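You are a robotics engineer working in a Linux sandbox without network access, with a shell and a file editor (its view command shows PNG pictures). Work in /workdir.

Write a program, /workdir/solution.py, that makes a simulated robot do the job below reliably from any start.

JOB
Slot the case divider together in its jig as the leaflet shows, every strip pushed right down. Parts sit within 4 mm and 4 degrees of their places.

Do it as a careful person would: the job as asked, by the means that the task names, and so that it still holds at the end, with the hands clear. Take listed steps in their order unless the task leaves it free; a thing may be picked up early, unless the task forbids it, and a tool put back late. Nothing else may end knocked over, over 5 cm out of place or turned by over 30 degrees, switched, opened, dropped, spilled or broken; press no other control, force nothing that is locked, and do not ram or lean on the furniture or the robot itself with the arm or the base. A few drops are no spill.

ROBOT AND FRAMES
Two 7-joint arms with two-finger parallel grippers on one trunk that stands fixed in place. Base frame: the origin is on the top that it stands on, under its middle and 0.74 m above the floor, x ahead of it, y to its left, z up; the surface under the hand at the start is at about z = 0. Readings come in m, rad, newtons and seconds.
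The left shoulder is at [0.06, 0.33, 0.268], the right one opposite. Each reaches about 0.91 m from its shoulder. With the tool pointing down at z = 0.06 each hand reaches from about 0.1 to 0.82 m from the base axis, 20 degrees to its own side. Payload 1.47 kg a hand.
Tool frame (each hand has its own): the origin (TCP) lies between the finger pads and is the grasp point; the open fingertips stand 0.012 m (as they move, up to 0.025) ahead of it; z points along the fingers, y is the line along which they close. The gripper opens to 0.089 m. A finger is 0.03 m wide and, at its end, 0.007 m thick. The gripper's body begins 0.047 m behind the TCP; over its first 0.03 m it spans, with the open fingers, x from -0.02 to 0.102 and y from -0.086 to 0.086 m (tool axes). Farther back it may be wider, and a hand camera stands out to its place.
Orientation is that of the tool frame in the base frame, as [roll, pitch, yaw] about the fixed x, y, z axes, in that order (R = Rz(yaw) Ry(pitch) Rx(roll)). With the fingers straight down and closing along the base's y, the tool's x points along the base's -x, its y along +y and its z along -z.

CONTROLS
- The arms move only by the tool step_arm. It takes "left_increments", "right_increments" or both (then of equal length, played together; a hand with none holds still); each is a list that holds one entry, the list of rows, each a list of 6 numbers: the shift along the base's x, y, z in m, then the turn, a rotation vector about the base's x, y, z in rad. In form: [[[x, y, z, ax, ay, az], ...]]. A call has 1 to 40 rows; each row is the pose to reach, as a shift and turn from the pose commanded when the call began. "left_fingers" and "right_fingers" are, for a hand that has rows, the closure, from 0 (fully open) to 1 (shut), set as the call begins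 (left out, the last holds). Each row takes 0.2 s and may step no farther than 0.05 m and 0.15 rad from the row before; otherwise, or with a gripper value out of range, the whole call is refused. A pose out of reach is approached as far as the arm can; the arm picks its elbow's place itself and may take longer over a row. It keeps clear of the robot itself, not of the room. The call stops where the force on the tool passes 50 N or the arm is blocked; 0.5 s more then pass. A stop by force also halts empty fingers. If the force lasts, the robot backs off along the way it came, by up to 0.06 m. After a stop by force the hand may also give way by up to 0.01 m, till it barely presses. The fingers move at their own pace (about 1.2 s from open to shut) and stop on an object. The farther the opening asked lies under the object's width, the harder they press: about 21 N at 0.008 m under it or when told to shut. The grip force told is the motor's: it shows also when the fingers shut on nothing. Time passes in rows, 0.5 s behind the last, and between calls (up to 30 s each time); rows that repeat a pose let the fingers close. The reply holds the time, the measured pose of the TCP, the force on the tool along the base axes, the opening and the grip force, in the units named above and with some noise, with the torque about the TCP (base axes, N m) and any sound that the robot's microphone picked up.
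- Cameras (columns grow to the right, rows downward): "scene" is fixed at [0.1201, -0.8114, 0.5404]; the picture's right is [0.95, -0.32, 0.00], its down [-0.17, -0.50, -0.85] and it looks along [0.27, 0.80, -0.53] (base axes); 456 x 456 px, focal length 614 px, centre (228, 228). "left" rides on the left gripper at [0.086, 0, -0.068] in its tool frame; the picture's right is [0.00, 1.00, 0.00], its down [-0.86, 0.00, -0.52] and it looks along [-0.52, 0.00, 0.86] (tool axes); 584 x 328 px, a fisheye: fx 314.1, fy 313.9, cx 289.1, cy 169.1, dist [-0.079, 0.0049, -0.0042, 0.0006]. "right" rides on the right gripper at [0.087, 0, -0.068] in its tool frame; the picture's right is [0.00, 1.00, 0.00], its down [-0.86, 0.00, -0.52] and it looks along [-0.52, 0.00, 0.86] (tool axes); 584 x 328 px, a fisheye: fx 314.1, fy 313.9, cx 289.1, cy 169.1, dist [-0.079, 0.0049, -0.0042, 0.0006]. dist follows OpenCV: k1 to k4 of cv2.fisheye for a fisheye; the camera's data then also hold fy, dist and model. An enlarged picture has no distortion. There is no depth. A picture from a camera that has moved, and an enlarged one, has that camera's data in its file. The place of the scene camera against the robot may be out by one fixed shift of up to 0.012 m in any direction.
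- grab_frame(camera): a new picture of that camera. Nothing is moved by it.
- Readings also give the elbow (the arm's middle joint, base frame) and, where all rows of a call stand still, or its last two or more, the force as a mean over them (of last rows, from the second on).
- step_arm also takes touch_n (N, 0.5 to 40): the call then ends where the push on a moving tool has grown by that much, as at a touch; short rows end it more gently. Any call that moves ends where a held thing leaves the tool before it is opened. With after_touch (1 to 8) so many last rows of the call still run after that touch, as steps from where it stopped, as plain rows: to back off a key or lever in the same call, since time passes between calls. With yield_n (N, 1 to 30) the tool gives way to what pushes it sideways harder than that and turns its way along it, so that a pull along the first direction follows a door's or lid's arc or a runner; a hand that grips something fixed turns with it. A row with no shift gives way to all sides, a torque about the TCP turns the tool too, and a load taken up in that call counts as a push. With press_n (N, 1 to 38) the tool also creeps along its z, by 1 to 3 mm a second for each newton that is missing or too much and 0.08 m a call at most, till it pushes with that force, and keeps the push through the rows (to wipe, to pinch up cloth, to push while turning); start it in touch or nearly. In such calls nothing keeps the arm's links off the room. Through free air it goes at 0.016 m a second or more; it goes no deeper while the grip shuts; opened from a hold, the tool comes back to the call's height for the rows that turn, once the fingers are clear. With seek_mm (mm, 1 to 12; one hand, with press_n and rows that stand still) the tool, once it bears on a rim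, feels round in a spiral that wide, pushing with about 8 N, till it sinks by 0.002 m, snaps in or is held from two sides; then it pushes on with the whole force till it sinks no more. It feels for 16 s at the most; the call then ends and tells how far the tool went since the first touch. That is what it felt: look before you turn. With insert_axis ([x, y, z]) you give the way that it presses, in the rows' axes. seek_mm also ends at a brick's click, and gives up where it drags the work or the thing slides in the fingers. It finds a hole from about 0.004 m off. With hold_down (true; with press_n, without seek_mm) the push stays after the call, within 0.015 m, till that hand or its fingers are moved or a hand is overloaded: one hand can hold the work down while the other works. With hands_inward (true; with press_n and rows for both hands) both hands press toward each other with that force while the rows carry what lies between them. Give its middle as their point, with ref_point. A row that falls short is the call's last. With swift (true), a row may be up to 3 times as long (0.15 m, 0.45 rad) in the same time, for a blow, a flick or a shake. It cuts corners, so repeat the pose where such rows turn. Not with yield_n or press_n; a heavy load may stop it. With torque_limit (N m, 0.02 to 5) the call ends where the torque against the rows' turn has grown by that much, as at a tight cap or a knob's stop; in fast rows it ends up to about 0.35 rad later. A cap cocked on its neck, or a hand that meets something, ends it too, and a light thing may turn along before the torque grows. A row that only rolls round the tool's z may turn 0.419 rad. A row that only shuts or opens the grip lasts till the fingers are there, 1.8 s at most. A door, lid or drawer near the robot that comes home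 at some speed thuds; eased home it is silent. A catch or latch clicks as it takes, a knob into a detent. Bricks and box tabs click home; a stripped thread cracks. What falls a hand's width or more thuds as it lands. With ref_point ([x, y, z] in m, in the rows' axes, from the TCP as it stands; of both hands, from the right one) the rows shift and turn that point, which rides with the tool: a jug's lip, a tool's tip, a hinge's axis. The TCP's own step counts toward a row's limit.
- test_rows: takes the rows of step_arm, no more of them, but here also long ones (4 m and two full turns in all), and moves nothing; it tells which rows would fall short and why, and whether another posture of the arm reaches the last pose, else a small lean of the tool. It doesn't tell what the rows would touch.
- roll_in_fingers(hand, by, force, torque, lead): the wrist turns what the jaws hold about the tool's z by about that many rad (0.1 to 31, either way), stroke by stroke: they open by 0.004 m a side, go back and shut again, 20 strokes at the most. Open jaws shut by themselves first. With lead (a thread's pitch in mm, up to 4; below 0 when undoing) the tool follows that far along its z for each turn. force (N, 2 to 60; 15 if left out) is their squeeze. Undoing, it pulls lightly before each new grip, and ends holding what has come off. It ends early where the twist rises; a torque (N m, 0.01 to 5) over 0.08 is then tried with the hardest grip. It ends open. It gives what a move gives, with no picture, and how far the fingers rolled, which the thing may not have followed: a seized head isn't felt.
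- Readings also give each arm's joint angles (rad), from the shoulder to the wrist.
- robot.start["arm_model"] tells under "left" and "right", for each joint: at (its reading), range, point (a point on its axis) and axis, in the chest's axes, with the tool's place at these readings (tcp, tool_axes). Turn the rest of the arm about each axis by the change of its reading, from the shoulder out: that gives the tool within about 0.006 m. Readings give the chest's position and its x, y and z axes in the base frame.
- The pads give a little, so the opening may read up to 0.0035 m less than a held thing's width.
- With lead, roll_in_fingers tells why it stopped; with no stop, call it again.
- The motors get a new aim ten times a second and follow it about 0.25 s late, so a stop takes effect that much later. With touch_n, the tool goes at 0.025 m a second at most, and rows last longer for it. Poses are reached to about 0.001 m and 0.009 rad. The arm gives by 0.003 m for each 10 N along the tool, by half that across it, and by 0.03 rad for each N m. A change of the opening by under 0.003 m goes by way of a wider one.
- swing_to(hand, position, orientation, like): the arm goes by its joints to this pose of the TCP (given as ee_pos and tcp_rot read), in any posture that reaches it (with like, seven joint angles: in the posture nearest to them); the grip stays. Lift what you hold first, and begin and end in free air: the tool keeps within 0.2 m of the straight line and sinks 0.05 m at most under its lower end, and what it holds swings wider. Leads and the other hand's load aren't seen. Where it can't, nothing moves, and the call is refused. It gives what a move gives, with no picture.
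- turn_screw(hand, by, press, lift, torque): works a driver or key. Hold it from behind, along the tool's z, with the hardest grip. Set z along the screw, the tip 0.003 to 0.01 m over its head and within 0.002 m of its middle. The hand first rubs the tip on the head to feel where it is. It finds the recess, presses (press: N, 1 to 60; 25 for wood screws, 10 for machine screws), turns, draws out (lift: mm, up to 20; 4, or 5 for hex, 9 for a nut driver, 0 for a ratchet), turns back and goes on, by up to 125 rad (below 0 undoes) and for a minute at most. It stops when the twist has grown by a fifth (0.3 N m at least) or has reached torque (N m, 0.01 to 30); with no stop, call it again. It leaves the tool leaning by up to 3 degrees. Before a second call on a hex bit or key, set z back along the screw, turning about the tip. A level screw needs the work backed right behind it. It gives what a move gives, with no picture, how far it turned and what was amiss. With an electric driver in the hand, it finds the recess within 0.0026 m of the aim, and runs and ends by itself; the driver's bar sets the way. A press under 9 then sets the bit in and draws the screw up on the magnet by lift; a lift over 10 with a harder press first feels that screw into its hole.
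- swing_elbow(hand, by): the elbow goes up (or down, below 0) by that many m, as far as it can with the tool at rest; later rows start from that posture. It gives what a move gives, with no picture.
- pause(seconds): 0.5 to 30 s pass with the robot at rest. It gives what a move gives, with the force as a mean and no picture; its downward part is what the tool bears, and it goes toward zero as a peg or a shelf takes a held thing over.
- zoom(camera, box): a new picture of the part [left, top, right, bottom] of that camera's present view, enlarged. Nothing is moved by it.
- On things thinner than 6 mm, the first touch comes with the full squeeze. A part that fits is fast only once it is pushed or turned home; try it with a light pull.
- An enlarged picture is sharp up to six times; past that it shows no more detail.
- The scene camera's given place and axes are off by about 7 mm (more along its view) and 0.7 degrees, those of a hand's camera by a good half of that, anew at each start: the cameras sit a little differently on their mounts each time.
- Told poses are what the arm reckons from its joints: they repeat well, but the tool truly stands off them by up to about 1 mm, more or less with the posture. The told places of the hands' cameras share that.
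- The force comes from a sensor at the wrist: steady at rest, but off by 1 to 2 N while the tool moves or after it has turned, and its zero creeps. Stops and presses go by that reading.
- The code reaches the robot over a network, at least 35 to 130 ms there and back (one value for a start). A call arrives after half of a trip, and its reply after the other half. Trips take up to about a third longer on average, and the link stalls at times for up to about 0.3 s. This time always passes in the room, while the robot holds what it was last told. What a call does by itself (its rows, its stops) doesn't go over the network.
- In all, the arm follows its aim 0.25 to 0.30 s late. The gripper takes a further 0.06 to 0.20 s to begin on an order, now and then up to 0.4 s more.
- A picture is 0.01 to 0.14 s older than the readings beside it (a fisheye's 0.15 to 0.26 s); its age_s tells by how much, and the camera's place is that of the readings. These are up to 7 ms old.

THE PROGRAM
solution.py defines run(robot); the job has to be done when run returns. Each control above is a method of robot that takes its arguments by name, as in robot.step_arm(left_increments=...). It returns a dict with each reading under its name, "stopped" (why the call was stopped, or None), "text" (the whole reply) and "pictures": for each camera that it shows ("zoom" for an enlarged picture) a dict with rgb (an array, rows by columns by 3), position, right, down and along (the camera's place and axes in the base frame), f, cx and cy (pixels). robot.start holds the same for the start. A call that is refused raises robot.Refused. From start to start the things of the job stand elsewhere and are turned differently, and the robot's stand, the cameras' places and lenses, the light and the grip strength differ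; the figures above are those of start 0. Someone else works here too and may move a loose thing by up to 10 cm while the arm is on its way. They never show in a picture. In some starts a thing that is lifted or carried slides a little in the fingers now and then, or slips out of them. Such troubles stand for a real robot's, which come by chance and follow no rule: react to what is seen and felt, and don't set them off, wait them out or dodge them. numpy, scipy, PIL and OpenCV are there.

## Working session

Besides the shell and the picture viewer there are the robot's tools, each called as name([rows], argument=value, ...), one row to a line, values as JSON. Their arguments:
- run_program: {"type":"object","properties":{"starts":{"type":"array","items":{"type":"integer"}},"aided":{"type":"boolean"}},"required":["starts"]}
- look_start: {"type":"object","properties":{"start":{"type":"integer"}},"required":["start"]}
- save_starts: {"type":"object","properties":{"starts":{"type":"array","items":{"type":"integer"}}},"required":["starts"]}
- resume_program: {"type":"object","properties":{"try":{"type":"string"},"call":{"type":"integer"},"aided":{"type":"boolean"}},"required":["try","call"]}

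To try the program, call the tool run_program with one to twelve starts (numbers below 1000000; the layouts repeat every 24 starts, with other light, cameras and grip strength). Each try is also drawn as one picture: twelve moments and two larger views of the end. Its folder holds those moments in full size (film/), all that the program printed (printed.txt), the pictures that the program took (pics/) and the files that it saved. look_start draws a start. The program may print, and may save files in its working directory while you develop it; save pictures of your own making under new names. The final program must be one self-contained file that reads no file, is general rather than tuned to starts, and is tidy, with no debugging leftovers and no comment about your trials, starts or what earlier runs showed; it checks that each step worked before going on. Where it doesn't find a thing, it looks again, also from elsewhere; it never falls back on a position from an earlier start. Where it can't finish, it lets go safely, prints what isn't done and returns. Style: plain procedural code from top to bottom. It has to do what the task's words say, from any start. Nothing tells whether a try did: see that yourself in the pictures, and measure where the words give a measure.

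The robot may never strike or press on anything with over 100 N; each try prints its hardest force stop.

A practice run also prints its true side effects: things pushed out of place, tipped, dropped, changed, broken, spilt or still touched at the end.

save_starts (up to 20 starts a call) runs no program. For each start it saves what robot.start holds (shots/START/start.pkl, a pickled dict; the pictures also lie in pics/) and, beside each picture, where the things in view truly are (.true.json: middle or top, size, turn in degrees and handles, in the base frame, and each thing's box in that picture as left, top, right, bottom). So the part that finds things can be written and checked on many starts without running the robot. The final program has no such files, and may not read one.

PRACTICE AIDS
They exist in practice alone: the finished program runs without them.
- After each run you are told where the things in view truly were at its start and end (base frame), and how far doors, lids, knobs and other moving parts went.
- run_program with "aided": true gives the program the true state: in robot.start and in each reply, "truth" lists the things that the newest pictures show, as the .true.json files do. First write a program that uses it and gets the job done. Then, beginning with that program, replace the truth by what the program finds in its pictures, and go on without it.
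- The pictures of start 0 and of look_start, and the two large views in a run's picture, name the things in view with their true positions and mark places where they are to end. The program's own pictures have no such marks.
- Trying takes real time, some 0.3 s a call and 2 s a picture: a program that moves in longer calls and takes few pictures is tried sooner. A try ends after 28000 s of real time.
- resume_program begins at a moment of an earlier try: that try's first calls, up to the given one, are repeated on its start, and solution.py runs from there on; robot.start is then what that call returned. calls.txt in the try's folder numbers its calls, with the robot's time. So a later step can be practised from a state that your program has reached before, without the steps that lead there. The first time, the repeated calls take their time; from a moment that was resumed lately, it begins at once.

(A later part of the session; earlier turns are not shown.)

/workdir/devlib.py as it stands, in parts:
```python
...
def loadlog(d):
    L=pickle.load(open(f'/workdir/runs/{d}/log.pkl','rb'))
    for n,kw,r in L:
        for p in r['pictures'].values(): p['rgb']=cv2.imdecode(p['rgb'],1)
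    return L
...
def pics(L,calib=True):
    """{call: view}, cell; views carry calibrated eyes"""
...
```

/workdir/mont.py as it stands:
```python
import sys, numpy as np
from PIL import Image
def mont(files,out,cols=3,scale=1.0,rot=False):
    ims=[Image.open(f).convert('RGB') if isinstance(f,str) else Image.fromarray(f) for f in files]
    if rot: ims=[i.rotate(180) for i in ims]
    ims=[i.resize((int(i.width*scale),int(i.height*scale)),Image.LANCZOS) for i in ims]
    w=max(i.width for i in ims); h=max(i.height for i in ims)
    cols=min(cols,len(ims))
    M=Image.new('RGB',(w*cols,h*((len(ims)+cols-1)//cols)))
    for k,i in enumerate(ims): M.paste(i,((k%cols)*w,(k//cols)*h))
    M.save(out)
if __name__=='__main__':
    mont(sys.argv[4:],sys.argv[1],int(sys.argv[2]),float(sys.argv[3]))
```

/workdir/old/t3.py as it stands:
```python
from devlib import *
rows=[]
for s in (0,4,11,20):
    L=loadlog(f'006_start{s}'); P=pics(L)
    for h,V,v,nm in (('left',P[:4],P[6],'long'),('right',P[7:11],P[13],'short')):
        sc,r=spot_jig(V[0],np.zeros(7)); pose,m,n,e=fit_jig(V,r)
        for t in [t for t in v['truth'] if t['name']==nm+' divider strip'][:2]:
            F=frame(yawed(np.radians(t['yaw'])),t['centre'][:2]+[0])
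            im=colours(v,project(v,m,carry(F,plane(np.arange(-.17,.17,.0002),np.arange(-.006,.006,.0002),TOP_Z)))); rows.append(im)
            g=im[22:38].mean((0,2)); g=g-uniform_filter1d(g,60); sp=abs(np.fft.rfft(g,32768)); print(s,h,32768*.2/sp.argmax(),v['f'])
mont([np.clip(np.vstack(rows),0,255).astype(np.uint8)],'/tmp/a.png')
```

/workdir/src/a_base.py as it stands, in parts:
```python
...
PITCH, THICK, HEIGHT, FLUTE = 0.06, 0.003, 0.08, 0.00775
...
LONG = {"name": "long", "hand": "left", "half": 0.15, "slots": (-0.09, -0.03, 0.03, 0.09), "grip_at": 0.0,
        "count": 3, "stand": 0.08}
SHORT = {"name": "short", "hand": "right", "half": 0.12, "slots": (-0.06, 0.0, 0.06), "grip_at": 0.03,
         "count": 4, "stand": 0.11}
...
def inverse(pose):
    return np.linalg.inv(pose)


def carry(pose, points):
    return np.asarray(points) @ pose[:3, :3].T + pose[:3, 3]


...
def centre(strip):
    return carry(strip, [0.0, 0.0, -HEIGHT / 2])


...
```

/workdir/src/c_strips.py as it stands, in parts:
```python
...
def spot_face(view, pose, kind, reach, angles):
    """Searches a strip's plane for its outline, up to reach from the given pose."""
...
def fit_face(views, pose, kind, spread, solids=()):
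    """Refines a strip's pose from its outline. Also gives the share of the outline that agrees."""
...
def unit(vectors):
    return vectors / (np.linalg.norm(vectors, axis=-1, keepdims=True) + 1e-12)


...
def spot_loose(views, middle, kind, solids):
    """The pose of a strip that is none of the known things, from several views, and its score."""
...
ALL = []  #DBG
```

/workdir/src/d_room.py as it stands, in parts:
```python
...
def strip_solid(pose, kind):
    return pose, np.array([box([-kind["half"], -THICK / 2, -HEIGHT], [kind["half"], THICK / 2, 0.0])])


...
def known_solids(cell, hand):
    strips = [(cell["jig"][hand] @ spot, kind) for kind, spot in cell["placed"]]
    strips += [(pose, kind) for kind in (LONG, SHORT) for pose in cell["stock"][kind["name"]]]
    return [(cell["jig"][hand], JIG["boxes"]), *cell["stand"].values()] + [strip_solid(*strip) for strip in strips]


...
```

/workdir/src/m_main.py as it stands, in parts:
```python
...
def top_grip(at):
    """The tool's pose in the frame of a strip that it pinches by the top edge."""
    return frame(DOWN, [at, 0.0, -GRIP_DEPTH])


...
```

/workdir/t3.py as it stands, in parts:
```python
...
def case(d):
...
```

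```bash
cd /workdir && cut -c1-230 runs/012_start19/log.txt; wc -l src/*
```

```text
[0] DUMP short [ 0.3558 -0.0404  0.04  ]
[1]   . swin l 301.8 [0.3398, 0.5002, 0.3603] F [0.2, -1.0, -0.2] T [0.18, 0.04, -0.01] gap 0.0888
[2]   . step r 302.6 [0.3402, -0.3803, 0.3601] F [0.3, 0.0, 0.0] T [-0.01, 0.04, 0.0] gap 0.0888
[3]   . swin r 304.6 [0.2865, -0.0422, 0.3489] F [-1.2, 0.3, 0.5] T [-0.05, -0.13, -0.05] gap 0.0888
[5]   . swin r 307.0 [0.364, -0.1865, 0.3213] F [0.3, -0.4, 0.9] T [0.03, 0.05, 0.01] gap 0.0888
[7]   . swin r 309.1 [0.4521, -0.1082, 0.3345] F [0.1, 0.2, 0.4] T [-0.04, 0.03, -0.01] gap 0.0888
[9]   . swin r 311.2 [0.4647, 0.004, 0.3341] F [0.0, 0.1, 0.3] T [0.0, 0.0, -0.01] gap 0.0888
[11]   . swin r 312.9 [0.3885, 0.0724, 0.3346] F [0.2, -0.6, 0.6] T [0.06, 0.04, 0.02] gap 0.0888
[12]    truth [0.352, -0.022, 0.094] 0.0 90 [0.092, 0.095] mine-truth mm [-0.5  0.7  0.7]
[12] LOOSE short [ 0.3558 -0.0404  0.04  ] 5 0.6485113904128302 (array([ 0.3515, -0.0213,  0.0947]), array([1.    , 0.0008, 0.0022]), array([-0.0008,  1.    , -0.0029]), None)
[13]   . swin l 326.9 [0.3397, 0.5002, 0.3602] F [0.3, -0.7, -0.1] T [0.13, 0.05, -0.01] gap 0.0888
[14]   . swin r 328.9 [0.3387, -0.5006, 0.3598] F [0.2, 0.1, -0.1] T [-0.01, 0.04, 0.01] gap 0.0888
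[15] PLAN 58 0 {'opening': np.float64(0.08800838548491702), 'at_top': False, 'cost': np.float64(1.8699950215876748), 'hand': 'right'} local [ 0.     -0.0188 -0.0401  1.5737 -0.     -0.    ] lean [ 0.     -0.0022  0.      0.0008]
[16]   . step r 332.8 [0.3525, -0.0202, 0.2404] F [0.2, 0.0, 0.1] T [0.0, 0.04, 0.0] gap 0.0888
[17]   . step r 336.5 [0.3518, -0.0208, 0.1632] F [-0.2, 0.0, 0.0] T [0.02, -0.04, 0.0] gap 0.0888
[18]   . step r 339.3 [0.3515, -0.0209, 0.1135] F [0.1, 0.0, 0.0] T [0.0, 0.03, -0.01] gap 0.0888
[19]   . step r 342.3 [0.3531, -0.0207, 0.1062] F [-1.0, -1.5, 5.4] T [-0.04, -0.11, 0.0] gap 0.0844 stopped in row 12 (right hand): the force on the tool changed by as much as was asked; the commanded pose now lies on the row's l
[20]   . step r 343.2 [0.352, -0.0213, 0.1076] F [-0.3, -0.1, -0.3] T [0.0, -0.05, 0.0] gap 0.0888
[21]   . step r 344.4 [0.3523, -0.0211, 0.1078] F [-0.2, -0.5, 2.5] T [-0.02, -0.02, 0.02] gap 0.08
[22]   . step r 346.9 [0.3524, -0.021, 0.1572] F [-0.2, 0.0, -0.2] T [-0.01, -0.03, 0.0] gap 0.08
[23]   . step r 347.7 [0.3524, -0.021, 0.1571] F [-0.1, -0.1, -0.3] T [0.01, -0.01, 0.0] gap 0.08
[24]   . step r 349.8 [0.3603, -0.0004, 0.2429] F [0.0, -0.1, -0.2] T [0.0, 0.0, 0.01] gap 0.08
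[25]   . step r 353.8 [0.3598, -0.009, 0.2393] F [-0.1, 1.1, -0.7] T [-0.03, 0.03, -0.02] gap 0.08
[26]   . step l 357.1 [0.449, 0.1032, 0.3359] F [1.5, 0.9, -0.1] T [-0.1, 0.16, -0.19] gap 0.0299
[27]   . step l 362.7 [0.4497, 0.0194, 0.2506] F [0.1, -0.4, 0.0] T [0.04, 0.0, -0.01] gap 0.0299
[28]   . step l 364.4 [0.4499, 0.0198, 0.2501] F [0.7, 1.6, 0.2] T [0.05, -0.07, -0.04] gap 0.0028
[29]   . step r 365.8 [0.3601, -0.0094, 0.239] F [-0.3, 1.1, -0.9] T [-0.01, -0.01, -0.05] gap 0.0888
[30]   . step r 368.3 [0.3596, -0.0804, 0.3096] F [-0.2, 1.1, -0.4] T [-0.04, 0.03, -0.05] gap 0.0888
[31]   . swin r 370.2 [0.3399, -0.3804, 0.3604] F [-0.1, 0.2, -0.1] T [-0.03, -0.02, 0.0] gap 0.0888
[32]   . step l 371.1 [0.4498, 0.0195, 0.25] F [0.2, 0.0, 0.0] T [0.0, 0.0, -0.02] gap 0.0028
[33]   . step l 375.0 [0.4499, 0.0001, 0.2576] F [-1.4, -1.7, -0.4] T [0.26, -0.23, 0.02] gap 0.0028
[34]   . swin r 377.1 [0.3398, -0.3002, 0.3394] F [-0.1, -0.8, 1.0] T [0.09, 0.0, 0.02] gap 0.0888
[35]   . step r 378.0 [0.3399, -0.3002, 0.3397] F [0.0, -0.7, 1.0] T [0.08, 0.01, 0.02] gap 0.0888
[36]   . step l 378.8 [0.45, 0.0003, 0.2576] F [-1.5, -1.6, -0.4] T [0.26, -0.23, 0.02] gap 0.0028
[37]   . step l 381.3 [0.4503, -0.0206, 0.19] F [-1.2, -1.3, -0.1] T [0.21, -0.19, 0.03] gap 0.0028
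[37]   . step r 381.3 [0.3582, -0.2058, 0.3265] F [0.7, -0.5, 0.6] T [0.01, 0.14, 0.07] gap 0.0888
[38] MEASURE 0.8698630136986302 [ 0.0012  0.     -0.0004 -0.     -0.0014 -0.    ]
[38]    truth [0.361, -0.02, 0.163] 0.0 0 [0.122, 0.203] mine-truth mm [ 0.4 -0.4 -0.4]
[39]   . step l 383.8 [0.4487, -0.0203, 0.1899] F [-1.3, -1.6, -0.3] T [0.27, -0.21, 0.02] gap 0.0028
[39]   . step r 383.8 [0.3403, -0.2996, 0.3408] F [0.0, -0.7, 1.0] T [0.07, 0.01, 0.0] gap 0.0888
[40]   . step l 385.9 [0.4491, -0.0203, 0.1701] F [-0.4, -0.1, -0.1] T [0.02, -0.06, 0.0] gap 0.0028
[41]   . step l 387.9 [0.4493, -0.02, 0.1482] F [0.1, 0.0, -0.1] T [0.0, 0.01, -0.01] gap 0.0028
[42]   . step l 390.4 [0.4487, -0.0201, 0.1151] F [0.0, -0.4, 0.2] T [0.07, 0.01, 0.01] gap 0.0028
[43]   . step l 392.9 [0.4488, -0.0203, 0.0837] F [0.0, 0.6, -0.5] T [-0.1, -0.01, -0.02] gap 0.0028
[44]   . step l 394.4 [0.4489, -0.0205, 0.08] F [-0.2, -0.4, 0.5] T [0.07, -0.05, 0.0] gap 0.0028 stopped in row 4 (left hand): the force on the tool changed by as much as was asked; the commanded pose now lies on the row's line, 
[44] HOME 0 0.00032179387835809536 [0. 0.]
[45]   . step l 395.7 [0.4491, -0.0205, 0.0799] F [0.0, -0.2, 0.5] T [0.05, 0.01, 0.01] gap 0.02
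[46]   . step l 397.3 [0.4491, -0.02, 0.1466] F [0.1, -0.4, 0.0] T [0.06, 0.02, 0.0] gap 0.02
[47]   . step l 398.4 [0.45, -0.0206, 0.1463] F [-0.6, -0.4, 0.2] T [0.06, -0.09, 0.02] gap 0.0
[48]   . step l 400.1 [0.4498, -0.0203, 0.1207] F [0.6, -0.1, 0.0] T [0.01, 0.08, 0.0] gap 0.0
[49]   . step l 402.2 [0.4502, -0.0205, 0.1163] F [0.3, 0.0, 0.8] T [0.0, 0.0, 0.0] gap 0.0 stopped in row 6 (left hand): the force on the tool changed by as much as was asked; the commanded pose now lies on the row's line, as far
[50]   . step l 403.2 [0.4502, -0.0203, 0.1462] F [-0.4, 0.1, -0.2] T [-0.02, -0.04, 0.0] gap 0.0
[51]   . step l 405.5 [0.2698, -0.0198, 0.1458] F [0.1, 0.1, -0.3] T [-0.01, 0.02, -0.01] gap 0.0
[52]   . step l 407.2 [0.2704, -0.0201, 0.1202] F [-0.2, 0.0, 0.6] T [0.01, -0.02, 0.01] gap 0.0
[53]   . step l 409.1 [0.2706, -0.0207, 0.1161] F [-0.8, -0.1, 1.1] T [0.02, -0.01, -0.01] gap 0.0 stopped in row 6 (left hand): the force on the tool changed by as much as was asked; the commanded pose now lies on the row's line,
[54]   . step l 410.2 [0.2688, -0.0193, 0.1467] F [-0.4, 0.0, -0.5] T [0.01, -0.06, -0.01] gap 0.0
[54] PRESS [-0.0003 -0.0005]
[54] DONE
[55]   . step l 412.2 [0.2689, -0.0198, 0.2502] F [-0.4, 0.0, -0.7] T [0.0, -0.06, -0.01] gap 0.0
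  263 src/a_base.py
  211 src/b_vision.py
  282 src/c_strips.py
   52 src/d_room.py
  176 src/m_main.py
  153 src/r_recover.py
   66 src/x_run.py
   54 src/z_dbg.py
 1257 total
```

View /workdir/runs/012_start19/film.png

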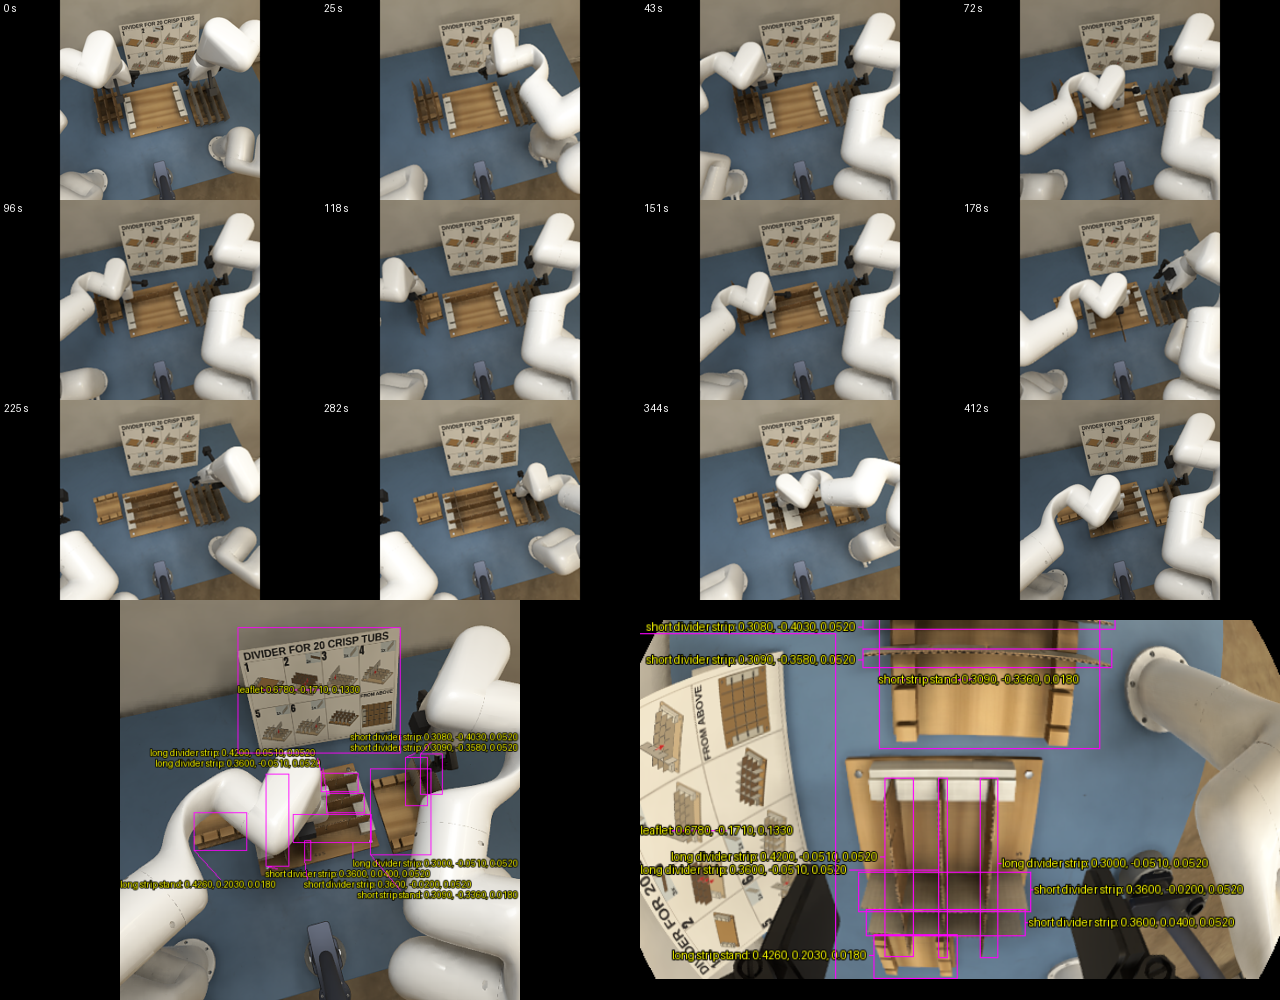

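resume_program(try="011_start10", call=187, aided=true)

```text
start 10: the program ran to its end; ended at 369 s after 14 calls; force stops 0; side effects: none; picture: runs/013_start10/film.png
truly, at the start (base frame, m): long divider strip middle [0.376, 0.314, 0.052], turned 18.0 degrees; long divider strip middle [0.39, 0.271, 0.052], turned 18.0 degrees; long divider strip middle [0.404, 0.228, 0.052], turned 18.0 degrees; short divider strip middle [0.355, -0.328, 0.052], turned 6.0 degrees; short divider strip middle [0.36, -0.373, 0.052], turned 6.0 degrees; short divider strip middle [0.364, -0.418, 0.052], turned 6.0 degrees; short divider strip middle [0.369, -0.462, 0.052], turned 6.0 degrees; long strip stand middle [0.39, 0.271, 0.018], turned -72.0 degrees; leaflet middle [0.621, -0.168, 0.133], turned -85.0 degrees; short strip stand middle [0.362, -0.395, 0.018], turned -84.0 degrees
truly, at the end (base frame, m): long divider strip middle [0.3, -0.049, 0.052], turned -90.0 degrees; long divider strip middle [0.36, -0.049, 0.052], turned -90.0 degrees; long divider strip middle [0.42, -0.05, 0.052], turned -90.0 degrees; short divider strip middle [0.36, 0.04, 0.052], turned 0.0 degrees; short divider strip middle [0.359, -0.02, 0.052], turned 0.0 degrees; short divider strip middle [0.371, -0.421, 0.038], turned 6.0 degrees; short divider strip middle [0.369, -0.464, 0.052], turned 6.0 degrees; short strip stand middle [0.362, -0.395, 0.018], turned -84.0 degrees; long strip stand middle [0.39, 0.272, 0.018], turned -72.0 degrees
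Not done: a strip lies where the fingers cannot get at it
```

resume_program(try="011_start3", call=211, aided=true)

```text
start 3: the program ran to its end; ended at 485 s after 45 calls; force stops 0; side effects: none; picture: runs/014_start3/film.png
truly, at the start (base frame, m): long divider strip middle [0.293, 0.304, 0.052], turned 9.0 degrees; long divider strip middle [0.3, 0.259, 0.052], turned 9.0 degrees; long divider strip middle [0.307, 0.215, 0.052], turned 9.0 degrees; short divider strip middle [0.367, -0.318, 0.052], turned -2.0 degrees; short divider strip middle [0.365, -0.363, 0.052], turned -2.0 degrees; short divider strip middle [0.364, -0.408, 0.052], turned -2.0 degrees; short divider strip middle [0.362, -0.453, 0.052], turned -2.0 degrees; leaflet middle [0.671, -0.141, 0.133], turned -94.0 degrees; short strip stand middle [0.364, -0.385, 0.018], turned -92.0 degrees; long strip stand middle [0.3, 0.259, 0.018], turned -81.0 degrees
truly, at the end (base frame, m): long divider strip middle [0.3, -0.049, 0.052], turned -90.0 degrees; long divider strip middle [0.36, -0.049, 0.052], turned -90.0 degrees; long divider strip middle [0.42, -0.049, 0.052], turned -90.0 degrees; short divider strip middle [0.36, 0.04, 0.052], turned 0.0 degrees; short divider strip middle [0.36, -0.02, 0.052], turned 0.0 degrees; short divider strip middle [0.36, -0.08, 0.052], turned 0.0 degrees; short divider strip middle [0.36, -0.14, 0.052], turned 0.0 degrees; long strip stand middle [0.299, 0.26, 0.018], turned -82.0 degrees; short strip stand middle [0.364, -0.388, 0.018], turned -92.0 degrees; leaflet middle [0.671, -0.141, 0.133], turned -94.0 degrees
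DONE
```

resume_program(try="011_start17", call=41, aided=true)

```text
start 17: the program ran to its end; ended at 171 s after 46 calls; force stops 0; side effects: none; picture: runs/015_start17/film.png
truly, at the start (base frame, m): long divider strip middle [0.429, 0.293, 0.052], turned -25.0 degrees; long divider strip middle [0.41, 0.252, 0.052], turned -25.0 degrees; long divider strip middle [0.391, 0.211, 0.052], turned -25.0 degrees; short divider strip middle [0.437, -0.302, 0.052], turned 9.0 degrees; short divider strip middle [0.445, -0.346, 0.052], turned 9.0 degrees; short divider strip middle [0.452, -0.391, 0.052], turned 9.0 degrees; short divider strip middle [0.459, -0.435, 0.052], turned 9.0 degrees; long strip stand middle [0.41, 0.252, 0.018], turned -115.0 degrees; leaflet middle [0.698, -0.068, 0.133], turned -90.0 degrees; short strip stand middle [0.448, -0.368, 0.018], turned -81.0 degrees
truly, at the end (base frame, m): long divider strip middle [0.43, 0.294, 0.052], turned -26.0 degrees; long divider strip middle [0.411, 0.253, 0.052], turned -26.0 degrees; long divider strip middle [0.42, -0.05, 0.052], turned -90.0 degrees; short divider strip middle [0.437, -0.302, 0.052], turned 9.0 degrees; short divider strip middle [0.445, -0.346, 0.052], turned 9.0 degrees; short divider strip middle [0.452, -0.391, 0.052], turned 9.0 degrees; short divider strip middle [0.459, -0.435, 0.052], turned 9.0 degrees; long strip stand middle [0.41, 0.253, 0.018], turned -116.0 degrees; leaflet middle [0.698, -0.068, 0.133], turned -90.0 degrees; short strip stand middle [0.448, -0.368, 0.018], turned -81.0 degrees
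DONE
```

```bash
cd /workdir && grep -v '  \. ' runs/013_start10/log.txt | cut -c1-230; grep -v '  \. ' runs/014_start3/log.txt | cut -c1-230;  grep -A9 PLAN runs/014_start3/log.txt | cut -c1-130; grep -v '  \. ' runs/015_start17/log.txt | cut -c1-230;  grep -A9 PLAN runs/015_start17/log.txt | cut -c1-130
```

```text
[0] DUMP short [ 0.3647 -0.3689  0.04  ]
[12]    truth [0.371, -0.421, 0.038] 6.0 90 [0.036, 0.039] mine-truth mm [ 0.  -0.5 -0.3]
[12] LOOSE short [ 0.3647 -0.3689  0.04  ] 5 0.5990332086836229 (array([ 0.371 , -0.4215,  0.0377]), array([-0.9942, -0.107 ,  0.0059]), array([ 0.1071, -0.994 ,  0.0218]), None)
[14] Not done: a strip lies where the fingers cannot get at it
[0] DUMP short [ 0.3617 -0.2285  0.04  ]
[12]    truth [0.363, -0.278, 0.025] -2.0 54 [0.0, 0.05] mine-truth mm [-0.5  0.3 -0.3]
[12] LOOSE short [ 0.3617 -0.2285  0.04  ] 5 0.6508458487282142 (array([ 0.3625, -0.2777,  0.0247]), array([-0.9994,  0.0351,  0.0003]), array([-0.0279, -0.7981,  0.6019]), None)
[15] PLAN 70 0 {'opening': np.float64(0.023568052492973217), 'at_top': True, 'cost': np.float64(0.9870669950777161), 'hand': 'right'} local [ 0.03    0.0046  0.0059 -0.3     0.      0.    ] lean [ 0.6245 -0.0217  0.     -0.0352]
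[28] MEASURE 0.9315068493150684 [ 0.001  -0.     -0.0019  0.     -0.0037  0.    ]
[28]    truth [0.361, -0.14, 0.163] 0.0 0 [0.122, 0.203] mine-truth mm [ 0.2 -1.1  0.7]
[34] HOME 0 0.001520502348024283 [0. 0.]
[44] PRESS [0.0001 0.    ]
[44] DONE
[15] PLAN 70 0 {'opening': np.float64(0.023568052492973217), 'at_top': True, 'cost': np.float64(0.9870669950777161), 'hand': 'righ
[16]   . step r 424.8 [0.3903, -0.341, 0.2405] F [-0.2, 1.0, -1.0] T [0.01, -0.04, -0.03] gap 0.0231
[17]   . step r 431.2 [0.3903, -0.3417, 0.0967] F [-0.1, 0.1, 0.2] T [-0.05, 0.0, 0.0] gap 0.0231
[18]   . step r 434.0 [0.3907, -0.3125, 0.0558] F [0.2, -0.3, 0.0] T [0.03, 0.02, 0.02] gap 0.0231
[19]   . step r 435.4 [0.3917, -0.3105, 0.0587] F [-0.5, 2.2, 5.1] T [0.52, 0.01, 0.02] gap 0.0067
[20]   . step r 437.9 [0.3902, -0.3416, 0.0968] F [0.3, 0.3, 0.2] T [0.01, 0.08, 0.02] gap 0.0027
[21]   . step r 439.7 [0.3908, -0.3412, 0.1925] F [0.4, -0.4, -0.2] T [0.05, 0.05, 0.03] gap 0.0027
[22]   . step r 444.1 [0.3893, -0.0274, 0.2679] F [0.2, -0.2, -0.1] T [0.02, 0.02, 0.01] gap 0.0027
[23]   . step r 447.5 [0.3907, 0.0003, 0.2768] F [-0.8, -0.8, 1.0] T [0.11, -0.11, 0.0] gap 0.0027
[24]   . swin l 450.0 [0.34, 0.3002, 0.3395] F [0.0, 0.3, -0.2] T [-0.05, 0.0, 0.0] gap 0.0888
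[0] DUMP long [0.3305 0.1773 0.04  ]
[12]    truth [0.332, 0.205, 0.029] -25.0 45 [0.0, 0.059] mine-truth mm [-0.2 -0.1  1.5]
[12] LOOSE long [0.3305 0.1773 0.04  ] 5 0.6239648390620762 (array([0.3318, 0.2049, 0.0305]), array([-0.9028,  0.43  ,  0.003 ]), array([0.3019, 0.6289, 0.7164]), None)
[15] PLAN 78 0 {'opening': np.float64(0.02932170673571221), 'at_top': True, 'cost': np.float64(0.991619871540953), 'hand': 'left'} local [-0.142  -0.0019 -0.0123  0.3     0.     -0.    ] lean [-0.4251  0.2055  0.     -0.4438]
[28] MEASURE 0.8854748603351955 [ 0.0005 -0.     -0.0015 -0.      0.0013 -0.    ]
[28]    truth [0.36, -0.051, 0.162] 0.0 0 [0.121, 0.202] mine-truth mm [ 0.6 -0.4  1.8]
[35] HOME 0 0.0018470028799841692 [0. 0.]
[45] PRESS [-0.0002 -0.0003]
[45] DONE
[15] PLAN 78 0 {'opening': np.float64(0.02932170673571221), 'at_top': True, 'cost': np.float64(0.991619871540953), 'hand': 'left'}
[16]   . step l 106.3 [0.2209, 0.3022, 0.2404] F [-0.4, 0.0, 0.3] T [0.02, -0.06, 0.02] gap 0.0296
[17]   . step l 112.6 [0.2212, 0.3023, 0.0969] F [-0.5, -0.8, 0.0] T [0.1, -0.06, 0.0] gap 0.0296
[18]   . step l 115.5 [0.2115, 0.2824, 0.0522] F [0.3, 0.2, -0.2] T [-0.04, 0.06, -0.01] gap 0.0296
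[19]   . step l 116.9 [0.2106, 0.2811, 0.0549] F [-2.4, -5.3, 10.5] T [-0.67, 0.35, -0.02] gap 0.0104
[20]   . step l 119.3 [0.2212, 0.3028, 0.0966] F [0.1, -0.6, -0.4] T [-0.04, 0.09, -0.2] gap 0.0031
[21]   . step l 121.2 [0.2211, 0.3031, 0.1831] F [0.4, 0.1, -0.9] T [-0.05, 0.1, -0.03] gap 0.0029
[22]   . step l 124.9 [0.238, 0.0719, 0.2556] F [0.2, 0.0, -0.6] T [-0.02, 0.06, -0.02] gap 0.0029
[23]   . step l 128.3 [0.2178, 0.0001, 0.2578] F [0.9, 0.3, -0.3] T [-0.04, 0.16, -0.01] gap 0.0029
[24]   . swin r 130.8 [0.3402, -0.2998, 0.3395] F [0.6, -1.3, -0.1] T [0.18, 0.13, 0.06] gap 0.0889
```

```bash
cd /workdir && cat > t7.py <<'E'
import devlib
from t3 import *
from multiprocessing import Pool
def variant(name):
    def sil(view,pose,model):
        points,tangents=model
        sight=carry(inverse(pose),view["eye"][:3,3])-points
        out=(unit(sight)*np.cross(tangents,[0.,1,0])).sum(1)
        near=points+np.outer(np.sign(sight[:,1]),[0,THICK/2,0])
        s=points-np.outer(np.sign(sight[:,1]*out),[0,THICK/2,0])
        return {'sil':s,'mid':points,'near':near,'half':(near+s)/2}[name],tangents
    return sil
def job(d):
    V,cell,kind,mid,h=case(d); S=known_solids(cell,h); r=[]
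    for n in ('sil','mid'):
        devlib.silhouette=variant(n); ALL.clear()
        sc,pose=spot_loose(V,mid,kind,S)
        c=centre(pose); T=min([t for t in V[2]['truth'] if t['name']==kind['name']+' divider strip'],key=lambda t:np.linalg.norm(t['centre']-c))
        other=max([s for s,p in ALL if not (np.linalg.norm(p[:3,3]-pose[:3,3])<0.004)]+[0])
        ab,_=spot_loose(V,mid,kind,S+[strip_solid(pose,kind)])
        r.append('%s %.2f next %.2f absent %.2f err %s'%(n,sc,other,ab,((c-T['centre'])*1000).round(1)))
    return d+' '+' | '.join(r)
cv2.setNumThreads(1)
with Pool(2) as p:
    for l in p.imap(job,sys.argv[1:]): print(l)
E
OMP_NUM_THREADS=1 python3 t7.py 011_start3 011_start10 011_start14 011_start16 011_start17 011_start18 011_start19 011_start20 011_start21 011_start22 011_start23
```

```text
011_start3 sil 0.67 next 0.48 absent 0.40 err [0.3 0.8 1.1] | mid 0.66 next 0.47 absent 0.30 err [0.5 0.9 1.5]
011_start10 sil 0.57 next 0.32 absent 0.32 err [-0.3 -0.3 -0.1] | mid 0.56 next 0.37 absent 0.55 err [-0.3  0.1  0.5]
011_start14 sil 0.51 next 0.40 absent 0.33 err [0.1 0.1 0.5] | mid 0.48 next 0.38 absent 0.42 err [-0.5 -0.9  1.2]
011_start16 sil 0.54 next 0.39 absent 0.23 err [0.1 1.1 1.7] | mid 0.58 next 0.47 absent 0.27 err [-0.1  0.8  0.2]
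011_start17 sil 0.64 next 0.45 absent 0.19 err [-0.8 -0.6  0.5] | mid 0.63 next 0.44 absent 0.28 err [-0.9 -0.5  1. ]
011_start18 sil 0.49 next 0.39 absent 0.31 err [-0.9  0.4  0.7] | mid 0.49 next 0.38 absent 0.34 err [-0.7 -0.3 -0. ]
011_start19 sil 0.63 next 0.26 absent 0.26 err [-0.8  0.5  0.9] | mid 0.60 next 0.31 absent 0.31 err [-0.7  0.7  1.8]
011_start20 sil 0.50 next 0.37 absent 0.22 err [-1.6  0.   1.1] | mid 0.48 next 0.38 absent 0.32 err [-1.8  0.6  1.7]
011_start21 sil 0.50 next 0.37 absent 0.18 err [-0.6  0.2 -1.7] | mid 0.49 next 0.37 absent 0.27 err [-0.5 -0.3 -0.3]
011_start22 sil 0.53 next 0.41 absent 0.25 err [ 0.2 -1.3  0.5] | mid 0.56 next 0.45 absent 0.27 err [ 0.  -1.6  0.5]
011_start23 sil 0.53 next 0.43 absent 0.17 err [-0.8  0.6 -0.3] | mid 0.51 next 0.41 absent 0.32 err [-0.6  0.1  0.8]
```

```bash
cd /workdir && grep -n -A22 'def fit_face' old/src_v1/c_*.py | head -40; cat > t8.py <<'E'
import devlib
from t3 import *
exec(open('t7.py').read().split('def job')[0])
res={}
for d in sys.argv[1:]:
    L=loadlog(d); P,cell=pics(L)
    for m in re.finditer(r'\[(\d+)\] MEASURE',open(f'runs/{d}/log.txt').read()):
        v=P[int(m.group(1))]; T=max([t for t in v['truth'] if 'divider strip' in t['name']],key=lambda t:t['centre'][2])
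        kind=LONG if 'long' in T['name'] else SHORT
        tl=v['hands'][0 if v['hand']=='right' else 1][0]
        s0=tl@inverse(top_grip(kind['grip_at']))
        s1=spot_face(v,s0,kind,0.04,np.arange(-0.6,0.6,0.015))
        for n in ('sil','mid','half'):
            devlib.silhouette=variant(n)
            s,share=fit_face([v],s1,kind,[0.01,1e-5,0.01,1e-4,0.1,1e-4])
            res.setdefault((n,kind['name']),[]).append([share,*(centre(s)-T['centre'])*1000,np.degrees(s[2,0])])
for k,r in res.items():
    r=np.array(r); print(k,len(r),'share min %.2f'%r[:,0].min(),'mean',r.mean(0).round(2),'sd',r.std(0).round(2))
E
python3 t8.py 010_start2 010_start6 010_start8 011_start15 011_start3 011_start23
```

```text
167:def fit_face(views, pose, kind, spread, reaches=(0.004, 0.002, 0.002)):
168-    """Refines a strip's pose from its outline. Also gives the share of the outline that agrees."""
169-    def misses(trial):
170-        return np.concatenate([edge_misses(view, pose @ nudge(trial), model, edges)
171-                               for view, edges in zip(views, found)])
172-
173-    model = face_wire(kind, 0.0, 0.003)
174-    values = np.zeros(6)
175-    for reach in reaches:
176-        found = [find_edges(view, pose @ nudge(values), model, [], reach) for view in views]
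177-        values = solve(misses, values, spread, reach / 2)
178-    return pose @ nudge(values), (np.abs(misses(values)) < 0.0016).sum() / (len(views) * len(model[0]))
('sil', 'long') 18 share min 0.82 mean [ 0.87 -0.26  0.05  0.47 -0.24] sd [0.02 0.46 0.39 0.35 0.85]
('mid', 'long') 18 share min 0.66 mean [ 0.75 -0.23  0.04 -0.34 -0.22] sd [0.05 0.41 0.39 0.35 0.85]
('half', 'long') 18 share min 0.85 mean [ 0.89 -0.25  0.05  0.72 -0.23] sd [0.02 0.46 0.39 0.35 0.85]
('sil', 'short') 21 share min 0.71 mean [ 0.88  0.19 -0.12  0.36  0.04] sd [0.06 0.49 0.39 0.55 0.18]
('mid', 'short') 21 share min 0.65 mean [ 0.77  0.14 -0.12 -0.29 -0.01] sd [0.05 0.53 0.39 0.63 0.19]
('half', 'short') 21 share min 0.79 mean [ 0.9   0.19 -0.12  0.64  0.04] sd [0.04 0.49 0.39 0.58 0.18]
```

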